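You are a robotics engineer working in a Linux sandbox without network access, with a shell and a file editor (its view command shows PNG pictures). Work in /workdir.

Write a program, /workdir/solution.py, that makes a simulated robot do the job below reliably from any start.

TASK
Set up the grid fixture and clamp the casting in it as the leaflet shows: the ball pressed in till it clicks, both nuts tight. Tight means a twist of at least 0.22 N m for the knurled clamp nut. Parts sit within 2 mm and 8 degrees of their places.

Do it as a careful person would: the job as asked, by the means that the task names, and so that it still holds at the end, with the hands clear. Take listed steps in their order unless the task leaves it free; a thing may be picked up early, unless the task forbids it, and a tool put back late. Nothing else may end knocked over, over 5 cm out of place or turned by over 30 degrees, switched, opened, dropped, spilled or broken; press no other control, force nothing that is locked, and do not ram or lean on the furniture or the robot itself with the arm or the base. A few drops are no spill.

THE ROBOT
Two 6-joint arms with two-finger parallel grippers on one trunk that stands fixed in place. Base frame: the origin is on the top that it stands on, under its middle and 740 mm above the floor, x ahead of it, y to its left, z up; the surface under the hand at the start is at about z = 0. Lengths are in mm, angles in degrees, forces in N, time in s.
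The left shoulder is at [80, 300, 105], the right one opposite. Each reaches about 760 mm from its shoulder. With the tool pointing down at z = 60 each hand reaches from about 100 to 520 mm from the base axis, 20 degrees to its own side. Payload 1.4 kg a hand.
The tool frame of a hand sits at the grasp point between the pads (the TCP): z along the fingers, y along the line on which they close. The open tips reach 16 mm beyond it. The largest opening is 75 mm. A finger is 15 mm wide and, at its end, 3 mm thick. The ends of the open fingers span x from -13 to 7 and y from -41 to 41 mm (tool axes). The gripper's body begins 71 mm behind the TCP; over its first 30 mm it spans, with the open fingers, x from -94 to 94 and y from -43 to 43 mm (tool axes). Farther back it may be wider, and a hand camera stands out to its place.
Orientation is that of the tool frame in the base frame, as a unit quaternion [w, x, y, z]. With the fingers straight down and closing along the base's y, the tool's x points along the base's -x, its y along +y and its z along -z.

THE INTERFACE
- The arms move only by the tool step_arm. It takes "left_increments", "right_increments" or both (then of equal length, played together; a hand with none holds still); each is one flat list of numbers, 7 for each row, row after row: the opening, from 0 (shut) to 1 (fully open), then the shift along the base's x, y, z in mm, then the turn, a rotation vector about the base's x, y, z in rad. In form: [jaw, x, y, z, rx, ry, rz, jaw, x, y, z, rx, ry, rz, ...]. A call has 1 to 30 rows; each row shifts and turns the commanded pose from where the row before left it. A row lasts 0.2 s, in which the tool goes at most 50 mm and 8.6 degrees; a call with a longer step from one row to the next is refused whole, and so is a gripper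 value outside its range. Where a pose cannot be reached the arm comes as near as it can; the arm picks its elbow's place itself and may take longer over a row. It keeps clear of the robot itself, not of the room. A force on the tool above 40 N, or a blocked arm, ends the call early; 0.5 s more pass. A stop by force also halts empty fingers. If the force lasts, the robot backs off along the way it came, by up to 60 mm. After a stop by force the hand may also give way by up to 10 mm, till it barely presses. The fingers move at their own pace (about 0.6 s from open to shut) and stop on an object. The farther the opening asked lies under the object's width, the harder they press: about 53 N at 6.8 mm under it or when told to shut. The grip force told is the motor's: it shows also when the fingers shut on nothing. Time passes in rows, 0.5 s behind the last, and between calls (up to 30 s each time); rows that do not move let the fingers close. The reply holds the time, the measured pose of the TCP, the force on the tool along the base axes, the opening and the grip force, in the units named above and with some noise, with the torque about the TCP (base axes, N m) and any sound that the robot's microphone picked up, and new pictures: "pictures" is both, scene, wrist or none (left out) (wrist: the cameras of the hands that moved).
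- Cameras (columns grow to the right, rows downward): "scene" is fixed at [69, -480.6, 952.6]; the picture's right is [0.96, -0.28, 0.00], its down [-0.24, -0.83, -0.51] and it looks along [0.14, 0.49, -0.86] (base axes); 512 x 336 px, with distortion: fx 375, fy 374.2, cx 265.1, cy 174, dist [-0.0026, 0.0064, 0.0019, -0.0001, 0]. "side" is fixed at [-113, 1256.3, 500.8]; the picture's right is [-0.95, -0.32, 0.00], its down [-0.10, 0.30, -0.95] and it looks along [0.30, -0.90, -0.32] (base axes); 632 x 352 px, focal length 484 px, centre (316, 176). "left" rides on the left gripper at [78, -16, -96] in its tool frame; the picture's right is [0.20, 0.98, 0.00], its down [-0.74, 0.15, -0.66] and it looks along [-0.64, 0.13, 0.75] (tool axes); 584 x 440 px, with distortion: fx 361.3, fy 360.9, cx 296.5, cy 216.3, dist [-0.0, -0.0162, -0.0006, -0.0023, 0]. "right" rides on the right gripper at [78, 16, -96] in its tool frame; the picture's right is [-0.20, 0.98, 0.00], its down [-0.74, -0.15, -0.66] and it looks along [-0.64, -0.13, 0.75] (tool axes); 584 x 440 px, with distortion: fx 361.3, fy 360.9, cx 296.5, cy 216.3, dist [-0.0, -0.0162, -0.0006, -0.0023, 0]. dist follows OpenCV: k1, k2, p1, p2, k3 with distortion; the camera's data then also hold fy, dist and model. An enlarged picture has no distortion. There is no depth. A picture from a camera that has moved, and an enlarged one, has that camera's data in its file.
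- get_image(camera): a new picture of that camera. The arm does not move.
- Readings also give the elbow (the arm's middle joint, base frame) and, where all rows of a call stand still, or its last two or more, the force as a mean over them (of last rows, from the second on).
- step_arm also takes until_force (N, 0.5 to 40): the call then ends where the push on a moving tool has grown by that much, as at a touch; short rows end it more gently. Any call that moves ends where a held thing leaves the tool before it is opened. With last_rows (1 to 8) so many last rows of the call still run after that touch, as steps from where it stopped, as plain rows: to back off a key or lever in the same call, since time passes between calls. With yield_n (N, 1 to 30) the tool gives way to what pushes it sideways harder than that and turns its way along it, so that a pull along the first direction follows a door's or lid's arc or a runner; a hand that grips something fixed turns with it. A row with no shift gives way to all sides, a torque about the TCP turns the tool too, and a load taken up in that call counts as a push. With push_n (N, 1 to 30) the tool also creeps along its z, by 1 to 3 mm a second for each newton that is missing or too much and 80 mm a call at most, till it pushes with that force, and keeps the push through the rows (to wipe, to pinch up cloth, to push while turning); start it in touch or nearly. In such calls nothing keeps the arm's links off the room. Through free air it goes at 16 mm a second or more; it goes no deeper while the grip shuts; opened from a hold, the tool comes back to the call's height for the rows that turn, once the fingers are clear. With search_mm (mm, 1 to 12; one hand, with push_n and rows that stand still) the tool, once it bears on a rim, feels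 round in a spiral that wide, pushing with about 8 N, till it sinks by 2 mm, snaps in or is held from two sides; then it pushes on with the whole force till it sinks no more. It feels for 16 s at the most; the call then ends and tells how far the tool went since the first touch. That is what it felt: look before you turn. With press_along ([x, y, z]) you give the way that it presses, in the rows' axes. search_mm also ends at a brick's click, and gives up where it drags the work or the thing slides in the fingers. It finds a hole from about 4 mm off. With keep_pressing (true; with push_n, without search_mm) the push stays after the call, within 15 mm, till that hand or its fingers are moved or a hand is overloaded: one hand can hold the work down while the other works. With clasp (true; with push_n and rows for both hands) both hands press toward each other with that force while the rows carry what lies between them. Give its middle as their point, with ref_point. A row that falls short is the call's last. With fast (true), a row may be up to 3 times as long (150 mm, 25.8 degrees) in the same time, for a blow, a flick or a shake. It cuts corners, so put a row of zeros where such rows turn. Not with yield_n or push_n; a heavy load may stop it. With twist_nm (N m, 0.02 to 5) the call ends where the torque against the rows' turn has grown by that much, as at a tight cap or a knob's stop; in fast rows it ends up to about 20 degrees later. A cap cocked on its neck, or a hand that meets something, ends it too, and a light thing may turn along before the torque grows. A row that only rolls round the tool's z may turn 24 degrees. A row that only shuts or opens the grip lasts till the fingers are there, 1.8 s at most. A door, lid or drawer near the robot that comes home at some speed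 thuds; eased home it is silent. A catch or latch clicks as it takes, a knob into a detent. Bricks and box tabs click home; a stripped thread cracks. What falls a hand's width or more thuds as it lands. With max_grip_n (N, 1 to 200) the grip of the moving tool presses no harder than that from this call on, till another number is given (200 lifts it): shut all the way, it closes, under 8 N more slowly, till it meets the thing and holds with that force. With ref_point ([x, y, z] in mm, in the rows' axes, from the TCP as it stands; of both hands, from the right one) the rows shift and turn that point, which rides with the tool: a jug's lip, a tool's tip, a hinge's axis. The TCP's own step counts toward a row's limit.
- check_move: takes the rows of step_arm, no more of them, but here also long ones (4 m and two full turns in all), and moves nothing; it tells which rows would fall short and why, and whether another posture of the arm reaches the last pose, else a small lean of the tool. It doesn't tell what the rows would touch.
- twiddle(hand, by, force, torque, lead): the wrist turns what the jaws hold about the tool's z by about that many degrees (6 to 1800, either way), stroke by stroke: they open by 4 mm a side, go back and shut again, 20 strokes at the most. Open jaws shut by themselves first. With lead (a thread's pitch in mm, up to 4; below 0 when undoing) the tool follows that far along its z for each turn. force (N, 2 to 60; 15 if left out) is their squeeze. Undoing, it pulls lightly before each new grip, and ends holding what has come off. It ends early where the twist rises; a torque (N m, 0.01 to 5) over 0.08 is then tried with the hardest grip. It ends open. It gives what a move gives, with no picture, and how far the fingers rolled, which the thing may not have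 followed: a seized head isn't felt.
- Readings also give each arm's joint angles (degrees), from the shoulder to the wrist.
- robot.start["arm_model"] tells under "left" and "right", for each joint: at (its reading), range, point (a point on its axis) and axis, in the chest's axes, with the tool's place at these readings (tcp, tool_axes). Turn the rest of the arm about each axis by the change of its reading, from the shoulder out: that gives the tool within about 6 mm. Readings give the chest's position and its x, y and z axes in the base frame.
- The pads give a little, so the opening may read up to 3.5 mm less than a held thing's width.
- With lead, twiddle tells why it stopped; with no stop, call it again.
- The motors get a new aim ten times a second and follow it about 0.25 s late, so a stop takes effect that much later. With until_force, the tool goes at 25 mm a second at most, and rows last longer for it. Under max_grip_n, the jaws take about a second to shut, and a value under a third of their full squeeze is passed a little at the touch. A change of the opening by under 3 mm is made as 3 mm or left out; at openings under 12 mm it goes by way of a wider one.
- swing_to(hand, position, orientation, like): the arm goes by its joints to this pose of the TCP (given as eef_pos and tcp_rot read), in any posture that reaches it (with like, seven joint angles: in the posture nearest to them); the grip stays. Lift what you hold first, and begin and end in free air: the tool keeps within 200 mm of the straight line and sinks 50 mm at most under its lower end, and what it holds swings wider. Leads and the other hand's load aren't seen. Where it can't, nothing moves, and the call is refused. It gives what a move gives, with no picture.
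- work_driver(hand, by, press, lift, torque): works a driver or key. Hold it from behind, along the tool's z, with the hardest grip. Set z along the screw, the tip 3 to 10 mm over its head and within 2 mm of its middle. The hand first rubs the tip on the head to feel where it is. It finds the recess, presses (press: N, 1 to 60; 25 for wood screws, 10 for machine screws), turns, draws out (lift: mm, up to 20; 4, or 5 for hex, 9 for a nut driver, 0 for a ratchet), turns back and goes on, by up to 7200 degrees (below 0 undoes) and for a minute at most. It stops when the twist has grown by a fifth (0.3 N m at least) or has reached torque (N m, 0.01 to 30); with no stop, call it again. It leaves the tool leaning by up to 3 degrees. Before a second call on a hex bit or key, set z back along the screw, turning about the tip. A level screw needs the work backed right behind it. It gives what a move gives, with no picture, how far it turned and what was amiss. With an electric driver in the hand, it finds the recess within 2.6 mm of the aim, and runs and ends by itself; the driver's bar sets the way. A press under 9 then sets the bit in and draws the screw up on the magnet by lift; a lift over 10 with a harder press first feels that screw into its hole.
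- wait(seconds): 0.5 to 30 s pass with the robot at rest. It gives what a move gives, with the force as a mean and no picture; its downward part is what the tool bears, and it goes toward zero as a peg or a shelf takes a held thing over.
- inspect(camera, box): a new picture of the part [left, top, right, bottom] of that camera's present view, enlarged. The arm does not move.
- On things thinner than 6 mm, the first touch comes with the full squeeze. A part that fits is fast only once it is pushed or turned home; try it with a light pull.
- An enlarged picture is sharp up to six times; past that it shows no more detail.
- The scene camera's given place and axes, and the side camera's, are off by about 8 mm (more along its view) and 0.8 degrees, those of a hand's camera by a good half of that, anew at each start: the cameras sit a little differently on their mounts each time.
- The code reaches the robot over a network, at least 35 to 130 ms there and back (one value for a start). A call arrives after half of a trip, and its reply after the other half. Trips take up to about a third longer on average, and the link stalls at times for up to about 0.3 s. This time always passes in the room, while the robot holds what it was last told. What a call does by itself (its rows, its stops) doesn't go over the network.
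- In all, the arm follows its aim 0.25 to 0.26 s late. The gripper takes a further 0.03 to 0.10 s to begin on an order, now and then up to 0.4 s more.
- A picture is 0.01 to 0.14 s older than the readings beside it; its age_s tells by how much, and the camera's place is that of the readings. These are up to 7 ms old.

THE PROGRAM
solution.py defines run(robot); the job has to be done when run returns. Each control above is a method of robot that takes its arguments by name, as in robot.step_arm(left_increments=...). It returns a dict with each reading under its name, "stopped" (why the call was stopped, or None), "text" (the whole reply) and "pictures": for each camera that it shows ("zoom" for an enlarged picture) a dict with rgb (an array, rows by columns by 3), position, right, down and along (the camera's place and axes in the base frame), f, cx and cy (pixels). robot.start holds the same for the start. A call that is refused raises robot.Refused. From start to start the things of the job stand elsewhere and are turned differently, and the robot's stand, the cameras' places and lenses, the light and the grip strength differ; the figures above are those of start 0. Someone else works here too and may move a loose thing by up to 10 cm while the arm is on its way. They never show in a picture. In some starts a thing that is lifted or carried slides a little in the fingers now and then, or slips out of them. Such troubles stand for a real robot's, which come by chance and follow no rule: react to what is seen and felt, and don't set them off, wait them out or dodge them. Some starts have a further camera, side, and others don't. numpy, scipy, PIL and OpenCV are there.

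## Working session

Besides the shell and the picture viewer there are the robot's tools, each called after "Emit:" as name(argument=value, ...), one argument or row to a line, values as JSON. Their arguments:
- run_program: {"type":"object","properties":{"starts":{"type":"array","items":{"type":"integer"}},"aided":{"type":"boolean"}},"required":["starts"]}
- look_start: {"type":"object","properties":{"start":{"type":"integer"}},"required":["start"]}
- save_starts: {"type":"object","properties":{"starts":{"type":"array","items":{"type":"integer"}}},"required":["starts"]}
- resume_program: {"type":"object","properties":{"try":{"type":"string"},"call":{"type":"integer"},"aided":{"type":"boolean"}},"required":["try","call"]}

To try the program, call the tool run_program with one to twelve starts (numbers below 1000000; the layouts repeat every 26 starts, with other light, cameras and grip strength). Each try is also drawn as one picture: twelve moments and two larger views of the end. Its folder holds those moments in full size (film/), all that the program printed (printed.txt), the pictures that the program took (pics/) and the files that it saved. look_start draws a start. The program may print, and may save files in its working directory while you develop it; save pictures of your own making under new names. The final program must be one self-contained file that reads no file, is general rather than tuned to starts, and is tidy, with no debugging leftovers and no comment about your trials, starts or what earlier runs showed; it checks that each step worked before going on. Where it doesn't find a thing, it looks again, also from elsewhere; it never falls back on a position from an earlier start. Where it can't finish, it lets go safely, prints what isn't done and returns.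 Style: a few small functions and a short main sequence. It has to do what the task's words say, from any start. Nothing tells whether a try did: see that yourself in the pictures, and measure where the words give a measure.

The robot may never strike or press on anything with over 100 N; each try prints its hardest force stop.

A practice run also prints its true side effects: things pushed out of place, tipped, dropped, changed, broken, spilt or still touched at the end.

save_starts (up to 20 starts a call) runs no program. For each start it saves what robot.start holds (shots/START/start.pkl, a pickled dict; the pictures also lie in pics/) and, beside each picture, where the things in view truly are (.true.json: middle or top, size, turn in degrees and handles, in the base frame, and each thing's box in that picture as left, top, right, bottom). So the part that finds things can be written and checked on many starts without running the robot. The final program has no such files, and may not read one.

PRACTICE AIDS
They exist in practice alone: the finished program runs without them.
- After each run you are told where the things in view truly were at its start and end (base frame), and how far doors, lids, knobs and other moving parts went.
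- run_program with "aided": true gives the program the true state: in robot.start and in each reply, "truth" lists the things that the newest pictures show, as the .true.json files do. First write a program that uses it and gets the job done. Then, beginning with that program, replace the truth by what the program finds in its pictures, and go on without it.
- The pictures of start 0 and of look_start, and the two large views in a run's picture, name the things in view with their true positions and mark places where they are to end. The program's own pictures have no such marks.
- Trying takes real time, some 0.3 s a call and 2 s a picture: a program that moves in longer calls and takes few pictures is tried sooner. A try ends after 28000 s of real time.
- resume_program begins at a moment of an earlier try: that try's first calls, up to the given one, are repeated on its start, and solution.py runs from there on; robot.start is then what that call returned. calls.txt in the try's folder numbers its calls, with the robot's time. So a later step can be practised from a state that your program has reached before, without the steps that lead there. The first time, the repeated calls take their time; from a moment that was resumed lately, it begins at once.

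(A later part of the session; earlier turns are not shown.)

```bash
cd /workdir/dev; cat src/00_head.py src/10_shapes.py src/20_parts.py
```

```text
"""Sets up the grid fixture and clamps the casting in it, in the leaflet's order.

The plate's hole grid calibrates both arms. Every part is measured in the hand
camera before it is gripped, again in the fingers, and once more in its place.
Poses are 4 x 4 matrices, lengths mm and angles radians; the table is z = 0.
"""
import itertools
from contextlib import suppress
from copy import copy
from dataclasses import dataclass, field, replace

import cv2
import numpy as np
from scipy.spatial.transform import Rotation

DEG = np.pi / 180
Y, Z = np.eye(3)[1:]
CHANCE = np.random.default_rng(0)


class Trouble(Exception):
    """A step did not work."""


# ---------------------------------------------------------------- geometry

def shift(*offset):
    offset = np.asarray(offset[0] if len(offset) == 1 else offset, float)
    pose = np.tile(np.eye(4), offset.shape[:-1] + (1, 1))
    pose[..., :3, 3] = offset
    return pose


def turn(axis, angle):
    """Rotation about the x (0), y (1) or z (2) axis; takes arrays of angles."""
    pose = np.tile(np.eye(4), np.shape(angle) + (1, 1))
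    i, j = (axis + 1) % 3, (axis + 2) % 3
    pose[..., i, i] = pose[..., j, j] = np.cos(angle)
    pose[..., j, i] = np.sin(angle)
    pose[..., i, j] = -np.sin(angle)
    return pose


def motion(twist):
    """Pose from a shift and a rotation vector."""
    pose = shift(twist[:3])
    pose[:3, :3] = Rotation.from_rotvec(twist[3:]).as_matrix()
    return pose


def difference(pose, origin):
    """The shift and rotation vector, in the outer frame, that lead from origin to pose."""
    rotation = Rotation.from_matrix(pose[:3, :3] @ origin[:3, :3].T)
    return np.r_[pose[:3, 3] - origin[:3, 3], rotation.as_rotvec()]


def nudged(pose, twist):
    """The inverse of difference."""
    return shift(pose[:3, 3]) @ motion(twist) @ shift(-pose[:3, 3]) @ pose


def apply(pose, points):
    return np.asarray(points, float) @ np.swapaxes(pose[..., :3, :3], -1, -2) + (
        pose[..., None, :3, 3] if pose.ndim > 2 else pose[:3, 3])


def unit(vector):
    return vector / (np.linalg.norm(vector, axis=-1, keepdims=True) + 1e-12)


def heading(vector):
    return np.arctan2(vector[1], vector[0])


def wrapped(angle):
    return (angle + np.pi) % (2 * np.pi) - np.pi


inv, norm = np.linalg.inv, np.linalg.norm
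DOWN = turn(1, np.pi)


# ---------------------------------------------------------------- shapes

FAR = 40.0


class Solid:
    """A convex body between two polygons, with the paint that the camera sees."""

    def __init__(self, low, high, paint):
        self.rings, self.paint = np.array([low, high], float), paint
        self.points = self.rings.reshape(-1, 3)
        self.centre, self.top = self.points.mean(0), self.points[:, 2].max()
        self.radius = norm(self.points - self.centre, axis=1).max()
        low, high = self.rings
        sides = np.cross(np.roll(low + high, -1, 0) - low - high, high - low)
        caps = [np.cross(ring[1] - ring[0], ring[2] - ring[1]) for ring in self.rings]
        anchors = np.vstack([low, low[:1], high[:1]])
        normals = unit(np.vstack([sides, *caps]))
        self.normals = normals * np.sign(((anchors - self.centre) * normals).sum(1))[:, None]
        self.offsets = (anchors * self.normals).sum(1)

    def edges(self, eye):
        """The ends of the edges that face the eye, and whether each is on the outline."""
        lit = self.normals @ eye > self.offsets
        sides, (low, high) = lit[:-2], self.rings
        starts = np.vstack([low, high, low])
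        ends = np.vstack([np.roll(low, -1, 0), np.roll(high, -1, 0), high])
        outline = np.r_[sides != lit[-2], sides != lit[-1], sides != np.roll(sides, 1)]
        crease = np.r_[sides & lit[-2], sides & lit[-1], np.zeros(len(low), bool)]
        keep = outline | crease
        return starts[keep], ends[keep], outline[keep]

    def hides(self, points, eye, grow=0.0):
        rate = (eye - points) @ self.normals.T + 1e-12
        limit = (self.offsets + grow - points @ self.normals.T) / rate
        enter = np.where(rate < 0, limit, 0).max(1)
        return np.maximum(enter, 0) < np.where(rate > 0, limit, 1).min(1)

    def moved(self, pose):
        return Solid(*apply(pose, self.rings), self.paint)

    def painted(self, paint):
        twin = copy(self)
        twin.paint = paint
        return twin

    def distance(self, points):
        """At least how far the hull of the points lies outside; they run along the last axis but one."""
        return ((points @ self.normals.T).min(-2) - self.offsets).max(-1)


class Sphere(Solid):
    """A steel ball on the z axis."""

    def __init__(self, radius, z):
        super().__init__(circle(0.8 * radius, z - 0.6 * radius), circle(0.8 * radius, z + 0.6 * radius), "steel")

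    def edges(self, eye):
        axes = np.linalg.svd([eye - self.centre])[2]
        ring = self.centre + circle(self.radius, 0) @ axes[::-1]
        return ring, np.roll(ring, -1, 0), np.ones(len(ring), bool)


def gaps_between(solids, poses, obstacles):
    """For each pose of the solids, the least gap to an obstacle, up to FAR."""
    gaps, backs = np.full(len(poses), FAR), inv(poses)
    for solid in solids:
        centres, points = apply(poses, [solid.centre]), apply(poses, solid.points)
        for other in obstacles:
            near = other.distance(centres) - solid.radius < gaps
            if near.any():
                gap = np.maximum(other.distance(points[near]), solid.distance(apply(backs[near], other.points)))
                gaps[near] = np.minimum(gaps[near], gap)
    return gaps


def circle(radius, z, at=(0, 0), count=36):
    angles = np.arange(count) * 2 * np.pi / count
    return np.c_[at[0] + radius * np.cos(angles), at[1] + radius * np.sin(angles), [z] * count]


def rod(radius, low, high, paint="unseen", at=(0, 0), top_radius=None):
    count = 12 if paint == "unseen" else 36
    return Solid(circle(radius, low, at, count), circle(top_radius or radius, high, at, count), paint)


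def prism(outline, low, high, paint="unseen"):
    return Solid(*[np.c_[outline, [z] * len(outline)] for z in (low, high)], paint)


def box(half_x, half_y, low, high, at=(0, 0)):
    return prism(np.array([(1, 1), (-1, 1), (-1, -1), (1, -1)]) * (half_x, half_y) + at, low, high)


def spot(radius, z, paint, at=(0, 0), count=24):
    """A round mark, such as a hole, on a face that looks up."""
    return circle(radius, z, at, count), paint


@dataclass
class Shape:
    solids: list
    spots: list = field(default_factory=list)

    def bare(self):
        """The same without paint, to be told from a background of its own colour."""
        return Shape([solid.painted("steel") for solid in self.solids], self.spots)

    def edge_points(self, eye, screens, spacing):
        """Points on the visible edges, their tangents, a point inside for each, and the paint."""
        groups = []
        for solid in self.solids:
            starts, ends, outline = solid.edges(eye)
            crease = "unseen" if solid.paint in ("unseen", "finger") else "steel"
            groups.append((starts, ends, solid.centre, np.where(outline, solid.paint, crease)))
        for ring, paint in self.spots:
            if eye[2] > ring[0, 2]:
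                groups.append((ring, np.roll(ring, -1, 0), ring.mean(0), np.full(len(ring), paint)))
        starts, ends, paints = (np.concatenate([group[i] for group in groups]) for i in (0, 1, 3))
        insides = np.vstack([np.tile(group[2], (len(group[0]), 1)) for group in groups])
        counts = np.ceil(norm(ends - starts, axis=1) / spacing).astype(int)
        index = np.repeat(np.arange(len(counts)), counts)
        share = (np.arange(len(index)) - (np.cumsum(counts) - counts)[index] + 0.5) / counts[index]
        points = starts[index] + share[:, None] * (ends - starts)[index]
        seen = paints[index] != "unseen"
        for solid in self.solids:
            seen[seen] = ~solid.hides(points[seen], eye, -0.1)
        for solid in screens:
            seen[seen] = ~solid.hides(points[seen], eye, 0.7)
        index = index[seen]
        return points[seen], unit(ends - starts)[index], insides[index], paints[index]


# ---------------------------------------------------------------- the things

PITCH, TOP, SHANK = 30.0, 22.0, 14.0
RINGS = {"yellow": [(-2, 0), (0, -1), (2, 0)], "blue": [(-1, 1), (1, 1)],
         "red": [(-4, 0), (4, 0)], "green": [(3, -2)]}
STUDS, STUD_TOP = [(-3, 0), (3, 0)], 42.0
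HOLES = np.array([(i, j) for i in range(-4, 5) for j in range(-2, 3) if (i, j) not in STUDS])
PLATE = Shape([box(140, 80, -TOP, 0), box(162, 11, -TOP, -13)]
              + [rod(4.2, 0, STUD_TOP, at=PITCH * np.array(at)) for at in STUDS],
              [spot(5.1, 0, "dark", at, 16) for at in PITCH * HOLES])
TABLE, BLOCK = box(2000, 2000, -200, 0), box(95, 46, 0, 18)
WALL, CLUTTER = box(2000, 200, -TOP, 900, (0, 610)), box(2000, 2000, 0, 85)
STANDS = [rod(62, 0, 70), rod(45, 0, 600, at=(-15, 0))] + [
    solid for at in ((60, 300), (60, -300))
    for solid in (box(37, 101, 0, 8, at), rod(42, 0, 60, at=at), rod(55, 60, 160, at=at))]
UPPER_ARM, FOREARM = box(38, 40, -264, 30), box(60, 40, -30, 275, (-30, 0))
WRIST = box(65, 32, -215, -135, (-32, 0))


def tent(half_width):
    """A standing card such as the leaflet; its foot lies along x and it leans towards y."""
    return Solid(box(half_width, 100, 0, 1, (0, 100)).rings[0],
                 box(half_width, 35, 270, 271, (0, 165)).rings[0], "unseen")


@dataclass(eq=False)
class Kind:
    """A sort of part. Its frame's z is up and its origin lies on the face that it is seated on."""
    name: str
    paint: str
    shape: Shape
    hull: list
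    leans: tuple       # the degrees by which it may be tipped over when it rests on the bench
    places: list       # its poses on the plate
    width: float       # across its axis
    grip: tuple        # the point between the fingertips
    entry: float       # how far above its place it first meets something
    round: bool = True

    @property
    def rests(self):
        points = np.vstack([solid.points for solid in self.shape.solids])
        return [shift(0, 0, -apply(pose, points)[:, 2].min()) @ pose for pose in turn(1, DEG * np.array(self.leans))]

    @property
    def ends(self):
        return self.hull[0].points[:, 2].min(), self.hull[-1].top

    def span(self, grip):
        """The part's width between the fingers; grip is the tool in the part's frame."""
        return self.width if abs(grip[2, 1]) < 0.5 else np.ptp(self.ends)

    def opening(self, grip):
        """The least opening that is safe round the part."""
        return self.span(grip) + (18 if self is STRAP else 8)


def peg(name, paint, radius, height, head, leans=(0, 90)):
    """A part with a steel shank for a ringed hole, a painted body and a steel head."""
    top = max(solid.top for solid in head) + 3 * (paint == "green")
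    solids = [rod(4, -SHANK, 1 - SHANK, "steel", top_radius=5), rod(5, 1 - SHANK, 0, "steel"),
              rod(radius, 0, height, paint), *head]
    return Kind(name, paint, Shape(solids), [rod(5, -SHANK, 0), rod(radius, 0, top)], leans,
                [shift(PITCH * i, PITCH * j, 0) for i, j in RINGS[paint]], 2 * radius, (0, 0, 7), SHANK)


def mirrored(half):
    return half + [(x, -y) for x, y in half[::-1]]


FLANGE = [(y, x) for x, y in mirrored([(-41, 18), (-13, 71), (13, 71), (41, 38)])]
BAR = mirrored([(-41, 12), (22, 12), (34, 6)])
PAD = peg("rest pad", "yellow", 11, 11.2, [rod(8.3, 11.2, 13.7, "steel")], (0, 90, 180, 67, 124))
PIN = peg("locating pin", "blue", 9, 13, [rod(4, 13, 24.5, "steel"), rod(4, 24.5, 27, "steel", top_radius=1.5)])
POST = peg("heel post", "red", 9, 21, [rod(4, 21, 27, "steel"), rod(4, 27, 29, "steel", top_radius=2.7)])
BALL = peg("tooling ball", "green", 9, 12.2, [rod(3.6, 12.2, 19, "steel"), Sphere(8, 26)])
CASTING = Kind("casting", "dark",
               Shape([prism(FLANGE, 0, 8, "dark"), rod(22, 8, 26, "dark")],
                     [spot(15, 26, "dark"), spot(21.8, 26, "bright", count=36)]
                     + [spot(radius, 8, paint, (x, 30)) for x in (-30, 30)
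                        for radius, paint in ((4.4, "dark"), (8.2, "bright"))]),
               [prism(FLANGE, 0, 8), rod(22, 8, 26)], (0,), [shift(0, 0, 14)], 44, (0, 0, 16), 13, False)
STRAP = Kind("strap clamp", "dark",
             Shape([prism(BAR, 0, 12, "dark")], [spot(4.6, 12, "dark", (x, 0)) for x in (-30, 0)]),
             [prism(BAR, 0, 12)], (0,), [shift(-90, 0, 21), shift(90, 0, 21) @ turn(2, np.pi)],
             24, (-10, 0, 7), STUD_TOP - 21, False)
NUT = Kind("clamp nut", "brass",
           Shape([rod(9.9, 0, 8.5, "brass"), rod(15.8, 8.5, 19.3, "brass")], [spot(4.3, 20, "dark")]),
           [rod(16, 0, 20)], (0, 90, 180, 54), [shift(-90, 0, 40), shift(90, 0, 40)], 32, (0, 0, 14), STUD_TOP - 40)
PEGS = [PAD, PIN, POST, BALL]
KINDS = PEGS + [CASTING, STRAP, NUT]


@dataclass(eq=False)
class Part:
    kind: Kind
    pose: np.ndarray
    support: float = 0.0
    place: np.ndarray = None  # on the plate, once the part is seated
    done: bool = False        # seen in its place, and pressed in or tightened if need be

    @property
    def seated(self):
        return self.place is not None

    @property
    def body(self):
        return apply(self.pose, self.kind.grip)

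    @property
    def hull(self):
        return [solid.moved(self.pose) for solid in self.kind.hull]


def fingers(width):
    """The two fingers in the tool frame."""
    solids = []
    for side in (1, -1):
        rings = [[(x, side * (width / 2 + y), z) for x, y in
                  ((front, inner), (front, outer), (back, outer), (back, inner))]
                 for z, back, front, inner, outer in
                 ((16, -6, 6.5, 0, 3), (-9, -28, 7, 0.7, 7.5), (-40, -55, 7.5, 1.7, 18),
                  (-49, -75, 7.5, 2, 21), (-53, -95, 7.5, 2, 22))]
        solids += [Solid(low, high, "unseen" if low[0][2] < 0 else "finger")
                   for low, high in zip(rings, rings[1:])]
    return solids


def hand(side, width):
    """The fingers, the gripper's body, its motor and the camera on its stalk."""
    return fingers(width) + [box(51, max(42, width / 2 + 22), -86, -53, (-44, 0)),
                             rod(30, -200, -86, at=(-44, 0)), box(55, 10, -127, -100, (30, -10 * side)),
                             rod(16, -121, -91, at=(87, -18 * side))]
```

```bash
cd /workdir/dev; cat src/40_kin.py src/60_arm.py
```

```text
# ---------------------------------------------------------------- kinematics

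LIMITS = DEG * np.array([[-145, -88, 30, -88, -80, -118], [145, 118, 175, 88, 80, 118]])
# An arm's errors: its base (5), joint zeros, joint play, joint sag and camera mount (6 each).
ERROR_SIZES = np.r_[[3] * 3, [1.2 * DEG] * 2, DEG * np.array([2, 1.5, 1.5, 3, 2, 3]),
                    [0.12 * DEG] * 6, [0.4 * DEG] * 6, [4] * 3, [0.5 * DEG] * 3]


def shoulder(side):
    return np.array([60, 300 * side, 105.0])


def links(side, q):
    """The frames of the elbow, the wrist and the tool."""
    elbow = shift(shoulder(side)) @ turn(2, q[..., 0]) @ shift(20, 0, 0)
    elbow = elbow @ turn(1, q[..., 1]) @ shift(0, 0, 264)
    wrist = elbow @ turn(1, q[..., 2]) @ shift(-60, 0, 245) @ turn(1, q[..., 3]) @ shift(0, 0, 74)
    return elbow, wrist, wrist @ turn(0, q[..., 4]) @ turn(2, q[..., 5]) @ shift(44, 0, 166.3)


def joints_for(side, tool, stretch=0.99):
    """The joint angles that give a tool pose; NaN beyond the arm's length."""
    x, y, z = np.moveaxis((tool @ [-44, 0, -166.3, 1])[..., :3] - shoulder(side), -1, 0)
    yaw = np.arctan2(y, x)
    local = turn(2, -yaw) @ tool
    pitch = np.arctan2(local[..., 0, 2], local[..., 2, 2]) % (2 * np.pi)
    out, up = np.hypot(x, y) - 20 - 74 * np.sin(pitch), z - 74 * np.cos(pitch)
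    forearm = np.hypot(60, 245)
    cosine = (out ** 2 + up ** 2 - 264 ** 2 - forearm ** 2) / (2 * 264 * forearm)
    bend = np.arccos(np.where(np.abs(cosine) < stretch, cosine, np.nan))
    lift = np.arctan2(out, up) - np.arctan2(forearm * np.sin(bend), 264 + forearm * cosine)
    bend = bend + np.arctan2(60, 245)
    return np.stack([yaw, lift, bend, pitch - lift - bend, np.arcsin(np.clip(-local[..., 1, 2], -1, 1)),
                     np.arctan2(local[..., 1, 0], local[..., 1, 1])], -1)


def joint_room(q):
    """How far the joints are from their limits and from bringing the wrist over the shoulder."""
    out = 20 + np.sin(np.cumsum(q[..., 1:4], -1) - [0, 0.24, 0]) @ [264, 252, 74]
    room = np.minimum(q - LIMITS[0], LIMITS[1] - q).min(-1)
    return np.nan_to_num(np.minimum(room, (out - 70) / 300), nan=-1.0)


def nominal_mount(side):
    mount = shift(78.2, -16.3 * side, -96.4)
    mount[:3, :3] = Rotation.from_matrix([[0.2032 * side, -0.7386, -0.6428],
                                          [0.9791, 0.1534 * side, 0.1333 * side],
                                          [0, -0.6565, 0.7544]]).as_matrix()
    return mount


def true_base(side, errors):
    tilt = turn(0, errors[..., 3]) @ turn(1, errors[..., 4])
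    return shift(shoulder(side) + errors[..., :3]) @ tilt @ shift(-shoulder(side))


def joint_errors(errors, q, lead=0.0):
    """True less read joint angles; lead tells which way each motor was last driven."""
    slopes = np.sin(np.cumsum(q[..., 1:4], -1) - [0, 0.24, 0])
    none = np.zeros(q.shape[:-1])
    load = np.stack([none, 0.7 * (slopes[..., 0] + slopes[..., 1]), slopes[..., 1], slopes[..., 2],
                     np.sin(q[..., 4]), none], -1)
    return errors[..., 5:11] + errors[..., 11:17] * lead + errors[..., 17:23] * load


def true_tool(side, errors, q, lead=0.0):
    return true_base(side, errors) @ links(side, q + joint_errors(errors, q, lead))[2]


def true_mount(side, errors):
    tilt = turn(0, errors[..., 26]) @ turn(1, errors[..., 27]) @ turn(2, errors[..., 28])
    return nominal_mount(side) @ shift(errors[..., 23:26]) @ tilt


def small_twists(poses):
    """Shift and rotation vector of poses that lie near the identity."""
    spin = (poses - np.swapaxes(poses, -1, -2))[..., [2, 0, 1], [1, 2, 0]] / 2
    return np.concatenate([poses[..., :3, 3], spin], -1)


def in_camera(picture, fit, noise):
    """A fit as the camera's pose in the thing's frame, with a matrix that whitens its error."""
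    back = picture.pose[:3, :3].T
    lever = np.cross(np.eye(3), picture.eye - fit.pose[:3, 3]).T
    rates = np.block([[back, back @ lever], [0 * back, back]])
    spread = rates @ inv(fit.weight + np.diag([1e-3] * 3 + [1] * 3)) @ rates.T
    return inv(fit.pose) @ picture.pose, np.linalg.cholesky(inv(spread + np.diag(noise) ** 2)).T


class Calibration:
    """Both arms' errors and the plate's place, fitted to views of the plate."""

    NOISE = np.array([0.35] * 3 + [0.08 * DEG] * 3)

    def __init__(self):
        self.values, self.plate_known = np.zeros(2 * len(ERROR_SIZES) + 3), False
        self.sizes = np.r_[ERROR_SIZES, ERROR_SIZES, 100, 100, 1]
        self.priors, self.views = self.values.copy(), {1: [], -1: []}

    def errors(self, side, values=None):
        values = self.values if values is None else values
        return values[..., :len(ERROR_SIZES)] if side > 0 else values[..., len(ERROR_SIZES):-3]

    def plate(self, values=None):
        values = self.values if values is None else values
        return shift(values[..., -3:] * [1, 1, 0] + TOP * Z) @ turn(2, values[..., -1])

    def place(self, picture):
        """Gives a picture its camera's pose, as now reckoned."""
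        errors = self.errors(picture.side)
        picture.tool = true_tool(picture.side, errors, *picture.joints)
        picture.pose = picture.tool @ true_mount(picture.side, errors)
        picture.screens = [solid.moved(picture.tool) for solid in fingers(picture.width)]
        return picture

    def add_view(self, picture, fit):
        if not self.plate_known:
            self.values[-3:] = self.priors[-3:] = *fit.pose[:2, 3], heading(fit.pose[:, 0])
            self.plate_known = True
        self.views[picture.side].append((*picture.joints, *in_camera(picture, fit, self.NOISE)))
        self.solve()

    def pin_plate(self):
        """Keeps the plate where it is now reckoned, so that places found so far stay valid."""
        self.priors[-3:], self.sizes[-3:] = self.values[-3:], (0.01, 0.01, 1e-4)

    def misfits(self, values):
        """Whitened errors, six to an observation, for each row of values."""
        rows, values = [], values[:, None]
        for side in (1, -1):
            if self.views[side]:
                errors = self.errors(side, values)
                q, lead, seen, whiten = map(np.array, zip(*self.views[side]))
                off = inv(self.plate(values) @ seen) @ true_tool(side, errors, q, lead) @ true_mount(side, errors)
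                rows.append((whiten @ small_twists(off)[..., None])[..., 0])
        return np.concatenate(rows, 1)

    def solve(self):
        steps = np.diag(self.sizes * 1e-3)
        for _ in range(2):
            misfits = self.misfits(self.values + np.vstack([0 * steps[0], steps]))
            sizes = norm(misfits[0], axis=1, keepdims=True)
            misfits = (misfits / np.hypot(1, sizes / max(5, 2 * np.median(sizes)))).reshape(len(misfits), -1)
            rates = (misfits[1:] - misfits[0]) / 1e-3
            pull = rates @ misfits[0] + (self.values - self.priors) / self.sizes
            self.values = self.values - self.sizes * np.linalg.solve(rates @ rates.T + np.eye(len(rates)), pull)


# ---------------------------------------------------------------- moving an arm

DITHER = DEG * np.array([0.5, 1, -1, 1, 0.8, 0.5])  # about the joints' dead bands
STIFFNESS = np.array([80, 80, 80, 16, 12, 10])  # of the joints, in N m to a radian
OPEN, HOVER = 75.0, 42.0
SAG = 40.0  # how much higher the motors have to aim under the casting's weight, at most


def raised(tool, heights):
    return shift(np.multiply.outer(heights, Z)) @ tool


def tucked(*postures):
    """The postures' headings, with the arm folded so that it swings past the trunk."""
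    return np.array([[q[0], *DEG * np.array([-40, 110, 80, 0, 0])] for q in postures])


class Arm:
    """One arm: its last readings, its motors' aim and the part that it holds."""

    def __init__(self, robot, side, calibration):
        self.robot, self.side, self.calibration = robot, side, calibration
        self.name = "left" if side > 0 else "right"
        self.reading, self.opening, self.clicked = robot.start, OPEN, False
        self.part, self.held, self.snags = None, None, []  # held is the part's pose in the tool frame
        self.aim, self.rest = self.joints, DEG * np.array([65 * side, -15, 88, 76, 0, 0])
        self.gains = balance(robot.start["pictures"][self.name]["rgb"])

    def read(self, key):
        return np.array(self.reading[f"{self.name}_{key}"], float)

    @property
    def errors(self):
        return self.calibration.errors(self.side)

    @property
    def joints(self):
        pose = shift(self.read("eef_pos"))
        pose[:3, :3] = Rotation.from_quat(np.roll(self.read("tcp_rot"), -1)).as_matrix()
        return joints_for(self.side, pose, 1.0)

    @property
    def lead(self):
        return np.clip((self.aim - self.joints) / (0.3 * DEG), -1, 1)

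    @property
    def tool(self):
        return true_tool(self.side, self.errors, self.joints, self.lead)

    @property
    def load(self):
        return [solid.moved(self.held) for solid in self.part.kind.hull] if self.part else []

    def grips(self, width=None):
        """Whether the fingers are shut on something so wide, or else on the part that they took."""
        width = width or self.part.kind.span(inv(self.held))
        return abs(self.read("grip_width") - width + 0.5) < 3.5 and self.read("grip_force") > 10

    def joints_at(self, tools):
        q = joints_for(self.side, inv(true_base(self.side, self.errors)) @ tools)
        return q - joint_errors(self.errors, q)

    def parked(self):
        """The room that the arm takes at rest, with a margin."""
        elbow, _, tool = links(self.side, self.rest)
        return [box(65, 65, -264, 55).moved(elbow), box(125, 75, -215, 35, (0, 0)).moved(tool),
                box(85, 65, -55, 300, (-30, 0)).moved(elbow @ turn(1, self.rest[2]))]

    def gaps(self, q, obstacles, opening=None, load=None):
        """How far the arm, its hand and its load stay from the obstacles at each row of joint angles."""
        tools, elbows = true_tool(self.side, self.errors, q), links(self.side, q)[0]
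        solids = hand(self.side, opening or self.opening) + (self.load if load is None else load)
        return np.min([gaps_between(solids, tools, obstacles),
                       gaps_between(solids, inv(elbows) @ tools, [UPPER_ARM]),
                       gaps_between([WRIST], tools @ shift(-44, 0, 0) @ turn(2, -q[:, 5]), obstacles),
                       gaps_between([FOREARM], elbows @ turn(1, q[:, 2]), obstacles)], 0)

    def snag(self, what, q=None):
        """Remembers where the hand is, or was to go, so that such poses are shunned; gives the trouble to raise."""
        self.snags.append(self.tool if q is None else true_tool(self.side, self.errors, q))
        return Trouble(f"the {self.name} arm: {what}")

    def call(self, control, **arguments):
        try:
            self.reading = {**self.reading, **getattr(self.robot, control)(**arguments)}
        except self.robot.Refused as refusal:
            raise Trouble(f"the {self.name} arm refused: {refusal}") from None
        self.clicked |= any(sound in self.reading["text"] for sound in ("snap", "click"))

    def rows(self, stations, step=35.0):
        """Rows of joint angles from the present aim through the stations."""
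        rows = [self.aim]
        for q in stations:
            poses = links(self.side, np.linspace(rows[-1], q, 9))[2]
            rates = 8 * np.array([difference(*pair) for pair in zip(poses[1:], poses)])
            count = max(norm(rates[:, :3], axis=1).max() / step, norm(rates[:, 3:], axis=1).max() / (7.5 * DEG))
            rows.extend(np.linspace(rows[-1], q, int(count) + 2)[1:])
        return np.array(rows[1:])

    def increments(self, rows):
        poses = links(self.side, np.vstack([self.aim, rows]))[2]
        steps = [[self.opening / OPEN, *difference(*pair)] for pair in zip(poses[1:], poses)]
        return {f"{self.name}_increments": np.ravel(steps).tolist()}

    def admits(self, stations):
        """Whether the robot finds that it can pass through these joint angles without meeting itself."""
        lengths = norm(np.diff([self.aim, *stations], axis=0), axis=1) + DEG
        counts = ((30 - len(stations)) * lengths / lengths.sum()).astype(int) + 2
        rows = [np.linspace(*stretch)[1:] for stretch in zip([self.aim, *stations], stations, counts)]
        self.call("check_move", **self.increments(np.vstack(rows)))
        return "fall short" not in self.reading["text"]

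    def play(self, rows, leeway=0.0):
        """Steps through rows of joint angles; it is a trouble to fall short of them by more than the leeway."""
        if not np.isfinite(rows).all():
            raise Trouble(f"the {self.name} arm can't reach that far")
        for first in range(0, len(rows), 30):
            self.call("step_arm", pictures="none", **self.increments(rows[first:first + 30]))
            stop, short = self.reading["stopped"], "out of reach" in self.reading["text"]
            goal = rows[first:first + 30][-1]
            self.aim = self.joints if stop or short else goal
            if stop or norm(difference(*links(self.side, np.array([self.aim, goal]))[2])[:3]) > leeway:
                raise self.snag(stop or "a pose was out of reach")

    def set_jaws(self, opening):
        self.opening = opening
        self.play(np.array([self.aim] * 4), np.inf)

    def routes(self, goal):
        """Yields ways to the goal: straight, with the arm raised or bent aside, and with the arm tucked in."""
        lifts = np.outer([6, 12, 20, 30], [0, -1, 0, 0, 0, 0])
        sizes = np.outer(np.linspace(8, 30, 80), [0.5, 1, 1, 1, 0.5, 0])
        bends = DEG * np.vstack([lifts, CHANCE.normal(size=(80, 6)) * sizes])[:, None]
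        yield [goal]
        for ends in [*([self.aim, goal] + bends), tucked(self.aim, goal), *(tucked(self.aim, goal) + bends / 2)]:
            yield [*np.clip(ends, *(LIMITS + [[4 * DEG], [-4 * DEG]])), goal]

    def travel(self, goal, obstacles):
        """Goes to these joint angles by the first route that is free enough, or else by the freest."""
        if not np.isfinite(goal).all():
            raise Trouble(f"the {self.name} arm can't reach that far")
        needed = min(25, self.gaps(np.array([self.aim, goal]), obstacles).min() - 1)
        gap, route = min(needed, 8) - 0.5, None
        for stations in self.routes(goal):
            rows = self.rows(stations, 15)
            if joint_room(rows).min() >= min(0, joint_room(self.aim)):
                least = self.gaps(rows, obstacles).min()
                if least > gap and self.admits(stations):
                    gap, route = least, stations
            if route and gap >= needed:
                break
        if not route:
            raise self.snag("it has no free way", goal)
        self.play(self.rows(route + [goal]), 25)

    def glide(self, tools, shake=1.0, tail=8, push=0.0, at=11 * Z, leeway=0.0):
        """Follows the poses with a tremor that overcomes the joints' friction and dies away at the end.

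        push adds so many newtons straight down at a point of the tool, by way of the joints' springs.
        """
        goals = self.joints_at(np.array(tools))
        heights = (links(self.side, goals[-1] + 1e-3 * np.eye(7, 6))[2] @ np.r_[at, 1])[:, 2]
        goals = goals - np.multiply.outer(push, (heights[:6] - heights[6]) / STIFFNESS)
        shakes = np.r_[[shake] * len(goals), np.linspace(shake, 0.35, tail), 0]
        shakes *= (-1) ** np.arange(len(shakes))
        rows = np.vstack([goals, [goals[-1]] * (tail + 1)]) + shakes[:, None] * DITHER
        self.play(np.vstack([self.rows(rows[:1], 10), rows[1:]]) if np.isfinite(rows).all() else rows, leeway)

    def settle(self, tool, tolerance=np.inf):
        """Comes to rest at a near pose in free air, and takes the rest as the new aim."""
        miss = np.inf
        for _ in range(3):
            self.glide([tool], 1.4, 19, leeway=15)
            last, miss = miss, norm(self.tool[:3, 3] - tool[:3, 3])
            if miss > max(0.6 * last, 9):
                raise self.snag("something is in its way")
            self.aim = self.joints
            if miss < tolerance:
                break

    def slide(self, tool, start, end, **style):
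        """Glides straight up or down between two heights over a pose."""
        self.glide(raised(tool, np.linspace(start, end, int(abs(end - start) / 5) + 2)[1:]), **style)

    def rise(self):
        """Lifts the hand clear, as far as the arm reaches straight up."""
        tools = raised(self.tool, np.linspace(0, HOVER, 8))
        room = joint_room(self.joints_at(tools))
        self.glide(tools[:max(1, np.cumprod(room >= min(room[0], DEG)).sum())], tail=3)

    def let_go(self, opening):
        self.part = None
        self.set_jaws(min(opening, OPEN))
        self.rise()
        self.aim = self.joints

    def look(self):
        self.call("get_image", camera=self.name)
        return self.picture(self.reading["pictures"][self.name])

    def close_up(self, part):
        """An enlarged picture of a part."""
        whole = self.picture(self.robot.start["pictures"][self.name])
        span = 3 * max(solid.radius for solid in part.kind.hull) + 25
        half = whole.size / 2 * np.clip(span * whole.scale(part.body) / whole.size[1], 1 / 6, 1)
        middle = np.clip(whole.project(part.body), half, whole.size - half)
        self.call("inspect", camera=self.name, box=np.r_[middle - half, middle + half].round().astype(int).tolist())
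        return self.picture(self.reading["pictures"]["zoom"])

    def picture(self, data):
        picture = Picture(data, self.gains)
        picture.side, picture.joints, picture.width = self.side, (self.joints, self.lead), self.read("grip_width")
        return self.calibration.place(picture)
```

```bash
cd /workdir/dev; cat src/70_cell.py
```

```text
# ---------------------------------------------------------------- looking round the bench

def grid(*ranges):
    """Every combination of the values, as one flat array for each range."""
    return [values.ravel() for values in np.meshgrid(*ranges, indexing="ij")]


class Cell:
    """Both arms and all that is known of the bench."""

    def __init__(self, robot):
        self.calibration = Calibration()
        self.arms = [Arm(robot, side, self.calibration) for side in (1, -1)]
        self.floors, self.parts, self.glimpses, self.busy_at = [TABLE], [], [], None
        # Until they are seen, the things on the bench and behind it are given ample room.
        self.furniture = [box(400, 2000, 0, 300, (785, 0)).moved(turn(2, angle) @ shift(120 * abs(angle), 0, 0))
                          for angle in (-0.8, 0, 0.8)] + [CLUTTER]

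    @property
    def plate(self):
        return self.calibration.plate()

    def hulls(self, but=None):
        return [solid for part in self.parts if part is not but for solid in part.hull]

    def obstacles(self, arm, but=None):
        return self.floors + STANDS + self.furniture + self.hulls(but) + self.other(arm).parked()

    def other(self, arm):
        return self.arms[arm.side > 0]

    def level(self, points):
        """The height of the bench, the plate or the block under these points."""
        flat = points[..., None, :] * [1, 1, 0]
        return np.max([(floor.distance(flat) < 1e-6) * floor.top for floor in self.floors], 0)

    def hover(self, arm, tool, height=HOVER):
        """Brings a hand to rest straight over a pose."""
        self.go(arm, arm.joints_at(raised(tool, height)))
        arm.settle(raised(tool, height))

    def park(self, arm):
        if np.abs(arm.aim - arm.rest).max() > 5 * DEG:
            arm.travel(arm.rest, self.obstacles(arm))

    def go(self, arm, q):
        """Parks the other arm and takes this one to the joint angles."""
        self.park(self.other(arm))
        arm.travel(q, self.obstacles(arm))

    def admits(self, arm, tool):
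        """Whether the robot lets a hand come down on this pose, which is in doubt near its own body."""
        above, q = arm.joints_at(raised(tool, [HOVER, 0]))
        if arm.gaps(np.array([above, q]), STANDS + self.other(arm).parked(), OPEN).min() >= FAR:
            return True
        self.park(self.other(arm))
        sway = 2.5 * DITHER
        return arm.admits([*tucked(arm.aim, q), above + sway, q + sway, q - sway, above - sway])

    def viewpoints(self, arm, point, distance):
        """Joint angles at which the hand's camera sees the point, and how slanted each view is."""
        azimuth, slant, spin = grid(DEG * np.arange(0, 360, 30), DEG * np.array([8, 20, 32, 44, 55]),
                                    DEG * np.arange(0, 360, 20))
        cameras = shift(point) @ turn(2, azimuth) @ turn(1, slant) @ shift(0, 0, distance) @ DOWN @ turn(2, spin)
        q = arm.joints_at(cameras @ turn(0, -14 * DEG) @ inv(true_mount(arm.side, arm.errors)))
        keep = (joint_room(q) > 6 * DEG) & (q[:, 2] > 45 * DEG) & (np.abs(q[:, [0, 4]]) < [1.9, 1.1]).all(1)
        for solid in STANDS:
            keep &= ~solid.hides(cameras[:, :3, 3], point + 30 * Z, 15)
        keep[keep] = arm.gaps(q[keep], self.obstacles(arm)) > 30
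        return q[keep], slant[keep]

    def look_at(self, point):
        """A picture of this point by whichever hand sees it well, or None."""
        offers = [(abs(slant / DEG - 22) + 8 * norm(q - arm.aim) + 0.1 * distance + 10 * CHANCE.random(), arm, q)
                  for arm in self.arms for distance in (340, 420)
                  for q, slant in zip(*self.viewpoints(arm, point, distance))]
        return self.photograph(*min(offers, key=lambda offer: offer[0])[1:]) if offers else None

    def photograph(self, arm, q):
        """A picture from these joint angles, or None. If it shows the plate, it adds to the calibration."""
        arm.opening = OPEN
        try:
            self.go(arm, q)
            arm.play(np.array([q] * 3))
        except Trouble:
            note("no photo")
            return None
        picture = arm.look()
        guess = spot_plate(picture)
        if guess is not None:
            fit = fit_pose(picture, PLATE, guess, [5] * 3 + [2 * DEG] * 3, 1.5)
            note("plate", arm.name, round(fit.support, 2), fit.count, tw(fit.pose, self.plate))
            if fit.support > 0.6:
                self.calibration.add_view(picture, fit)
        return self.calibration.place(picture)

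    def find_plate(self):
        for x, y in itertools.product((350, 250, 450), (-100, 100, -300, 300)):
            self.look_at(np.array([x, y, 0.0]))
            if self.calibration.plate_known:
                self.furniture = [WALL.moved(self.plate), tent(700).moved(self.plate @ shift(0, 110, -TOP)), CLUTTER]
                return
        raise Trouble("the plate is not to be seen")

    def calibrate(self, arm):
        """Views the plate from postures that differ as much as they can."""
        q = np.vstack([self.viewpoints(arm, self.plate[:3, 3], distance)[0] for distance in (240, 300, 360, 420)])
        novelty, pictures = 100 - norm(q - arm.aim, axis=1), []
        while len(q) and len(self.calibration.views[arm.side]) < 7 and len(pictures) < 12:
            chosen = q[novelty.argmax()]
            novelty = np.minimum(novelty, norm((q - chosen) * [2, 1, 1, 1, 1, 0.7], axis=1))
            pictures.append(self.photograph(arm, chosen))
        return [picture for picture in pictures if picture]

    def sweep(self, start, pictures=()):
        """Yields pictures of every stretch of the bench that those given don't show, from the start outwards."""
        spots = apply(self.plate, CHART[5:-25:10, 2::10].reshape(-1, 3))
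        reach = np.hypot(spots[:, 0] - 60, np.abs(spots[:, 1]) - 300)
        spots = spots[(reach > 90) & (reach < 660) & (norm(spots, axis=1) > 90) & (spots[:, 0] > 0)]
        for picture in pictures:
            spots = spots[~picture.shows(spots, STANDS, 30)]
        while len(spots):
            gaps = norm(spots - spots[norm(spots - start, axis=1).argmin()], axis=1)
            picture = self.look_at(spots[gaps < 200].mean(0))
            note("sweep", len(spots), spots[gaps < 200].mean(0), picture and picture.side)
            spots = spots[(gaps > 50) & ~(picture.shows(spots, STANDS, 30) if picture else gaps < 100)]
            if picture:
                yield picture

    def chart(self, picture, points, screens):
        """The picture's colours at points of the plate's frame, and whether each point is seen."""
        points = apply(self.plate, points)
        return picture.sample(picture.project(points)), picture.shows(points, screens)

    def find_furniture(self, pictures):
        """Places the leaflet and the wooden block."""
        plate = [solid.moved(self.plate) for solid in PLATE.solids]
        paper = wood = 0
        for picture in pictures:
            colours, seen = self.chart(picture, CHART, STANDS + plate)
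            paper += seen * (1.5 * greyness(colours) - 0.5)
            colours, seen = self.chart(picture, CHART + BLOCK.top * Z, STANDS + plate)
            wood += seen * (2 * likeness(colours, "wood") - 1)
        blocks = match_outline(np.clip(wood, -1, 1), BLOCK, DEG * np.arange(0, 180, 2), 0.7)
        feet = match_outline(np.clip(paper, -1, 1), box(210, 50, 0, 1, (0, 50)), DEG * np.arange(-30, 31), 0.4)
        note("furniture", [(pose[:2, 3], heading(pose[:, 0]) / DEG) for pose in [*blocks[:1], *feet[:1]]])
        self.floors = [TABLE, plate[0]] + [BLOCK.moved(self.plate @ pose) for pose in blocks[:1]]
        leaflet = [tent(215).moved(self.plate @ pose) for pose in feet[:1]]
        self.furniture = [WALL.moved(self.plate), *plate[1:], *leaflet]

    def round_parts(self, picture, screens):
        """Yields the parts that are told by their colour."""
        rings = empty_rings(picture, self.plate)
        for kind in PEGS + [NUT]:
            for pixel in blobs(picture, kind.paint, rings):
                guesses = []
                for floor in self.floors:
                    point = picture.on_level([pixel], floor.top + 12)
                    charted = (np.abs(apply(inv(self.plate), point)[0, :2]) < -CHART[0, 0, :2]).all()
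                    if charted and self.level(point) == floor.top and picture.shows(point, screens, 12):
                        guesses += postures(kind, picture, pixel, floor.top)
                if guesses:
                    yield best_fit(picture, kind, guesses, 4)

    def dark_parts(self, picture, screens, lost):
        """Yields the parts that are grey against the bench, or dark against the plate or the block.

        One of the kind that is lost may also lie on top of what is on the plate.
        """
        levels = self.level(apply(self.plate, CHART))
        colours, seen = self.chart(picture, CHART + np.multiply.outer(levels + 10, Z), screens)
        value = colours.max(2)
        lightest = cv2.dilate(value * ((levels > 0) & seen), np.ones((31, 31)))
        dark = np.where(levels > 0, np.clip(6 - 10 * value / (lightest + 1), -1, 1), greyness(colours))
        for kind in (CASTING, STRAP):
            least = 0.9 - 0.3 * (kind is lost) * (levels == TOP)
            for pose in self.plate @ match_outline(seen * dark, kind.hull[0], DEG * np.arange(0, 180, 10), least):
                level, ray = self.level(pose[:3, 3]), (picture.eye - pose[:3, 3]) / picture.eye[2]
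                heights = [0, 14, 25] if kind is lost and level == TOP else [0]
                yield best_fit(picture, kind, [shift(height * ray) @ raised(pose, level) for height in heights], 7)

    def twin(self, part):
        """The known part, if any, that takes up the same room."""
        near = min(self.parts, key=lambda other: norm(other.body - part.body), default=None)
        return near if near and norm(near.body - part.body) < (17 if near.kind.round else 25) else None

    def take_stock(self, picture, lost=None):
        """Brings the loose parts up to date with a picture."""
        screens = STANDS + self.furniture + self.floors[1:] + self.other(picture).parked()
        screens += [solid for part in self.parts if part.seated for solid in part.hull]
        for part in self.parts:
            if not part.seated and picture.shows(part.body[None] + 3 * Z, screens + self.hulls(part), 30):
                part.support *= 1 if best_fit(picture, part.kind, [part.pose], 6).support > 0.3 else 0.7
        self.parts = [part for part in self.parts if part.seated or part.support > 0.4]
        for new in [*self.round_parts(picture, screens), *self.dark_parts(picture, screens, lost)]:
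            old = self.twin(new)
            if not old:
                (self.parts if new.support > 0.5 else self.glimpses).append(new)
            elif not old.seated and new.support > old.support and new.kind is old.kind:
                old.pose, old.support = new.pose, new.support
            elif not old.seated and new.support > old.support:
                self.parts[self.parts.index(old)] = new
        self.parts = [part for part in self.parts
                      if part.seated or self.level(part.body) != TOP or part in self.loose(part.kind)]

    def survey(self):
        """Calibrates the arms on the plate and finds everything on the bench."""
        for arm in self.arms:
            arm.play(arm.rows([np.r_[arm.aim[0], arm.rest[1:]], arm.rest]))
        self.find_plate()
        pictures = [picture for arm in self.arms[::-1] for picture in self.calibrate(arm)]
        self.calibration.pin_plate()
        self.busy_at = self.plate[:3, 3]
        pictures += self.sweep(2000 * Y, [self.calibration.place(picture) for picture in pictures])
        self.find_furniture([self.calibration.place(picture) for picture in pictures])
        for picture in pictures:
            self.take_stock(picture)
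        note("stock", *[f"\n   {p.kind.name} {p.support:.2f} {p.body} {p.pose[2, 2]:.0f}" for p in self.parts])

    def free_places(self, kind):
        return [place for place in kind.places if not any(part.place is place for part in self.parts)]

    def unfinished(self):
        return [part for part in self.parts if part.seated and not part.done]

    def finished(self, kind):
        return sum(part.kind is kind and part.done for part in self.parts) == len(kind.places)

    def loose(self, kind):
        """The best attested loose parts of a kind, as many as are still needed."""
        parts = [part for part in self.parts if part.kind is kind and not part.seated]
        return sorted(parts, key=lambda part: -part.support)[:len(self.free_places(kind))]

    def search(self, kind):
        """Looks for missing parts of a kind, from where a hand was last busy outwards.

        If none is seen for sure, the likeliest glimpse of one is followed up.
        """
        start, self.glimpses = self.busy_at * [1, 1, 0], []
        pictures = itertools.chain(filter(None, map(self.look_at, [start] * 2)), self.sweep(start))
        while len(self.loose(kind)) < len(self.free_places(kind)) and (picture := next(pictures, None)):
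            self.take_stock(picture, kind)
        glimpses = [part for part in self.glimpses if part.kind is kind and part.support > 0.2 and not self.twin(part)]
        if not self.loose(kind):
            self.parts += sorted(glimpses, key=lambda part: part.support)[-1:]
```

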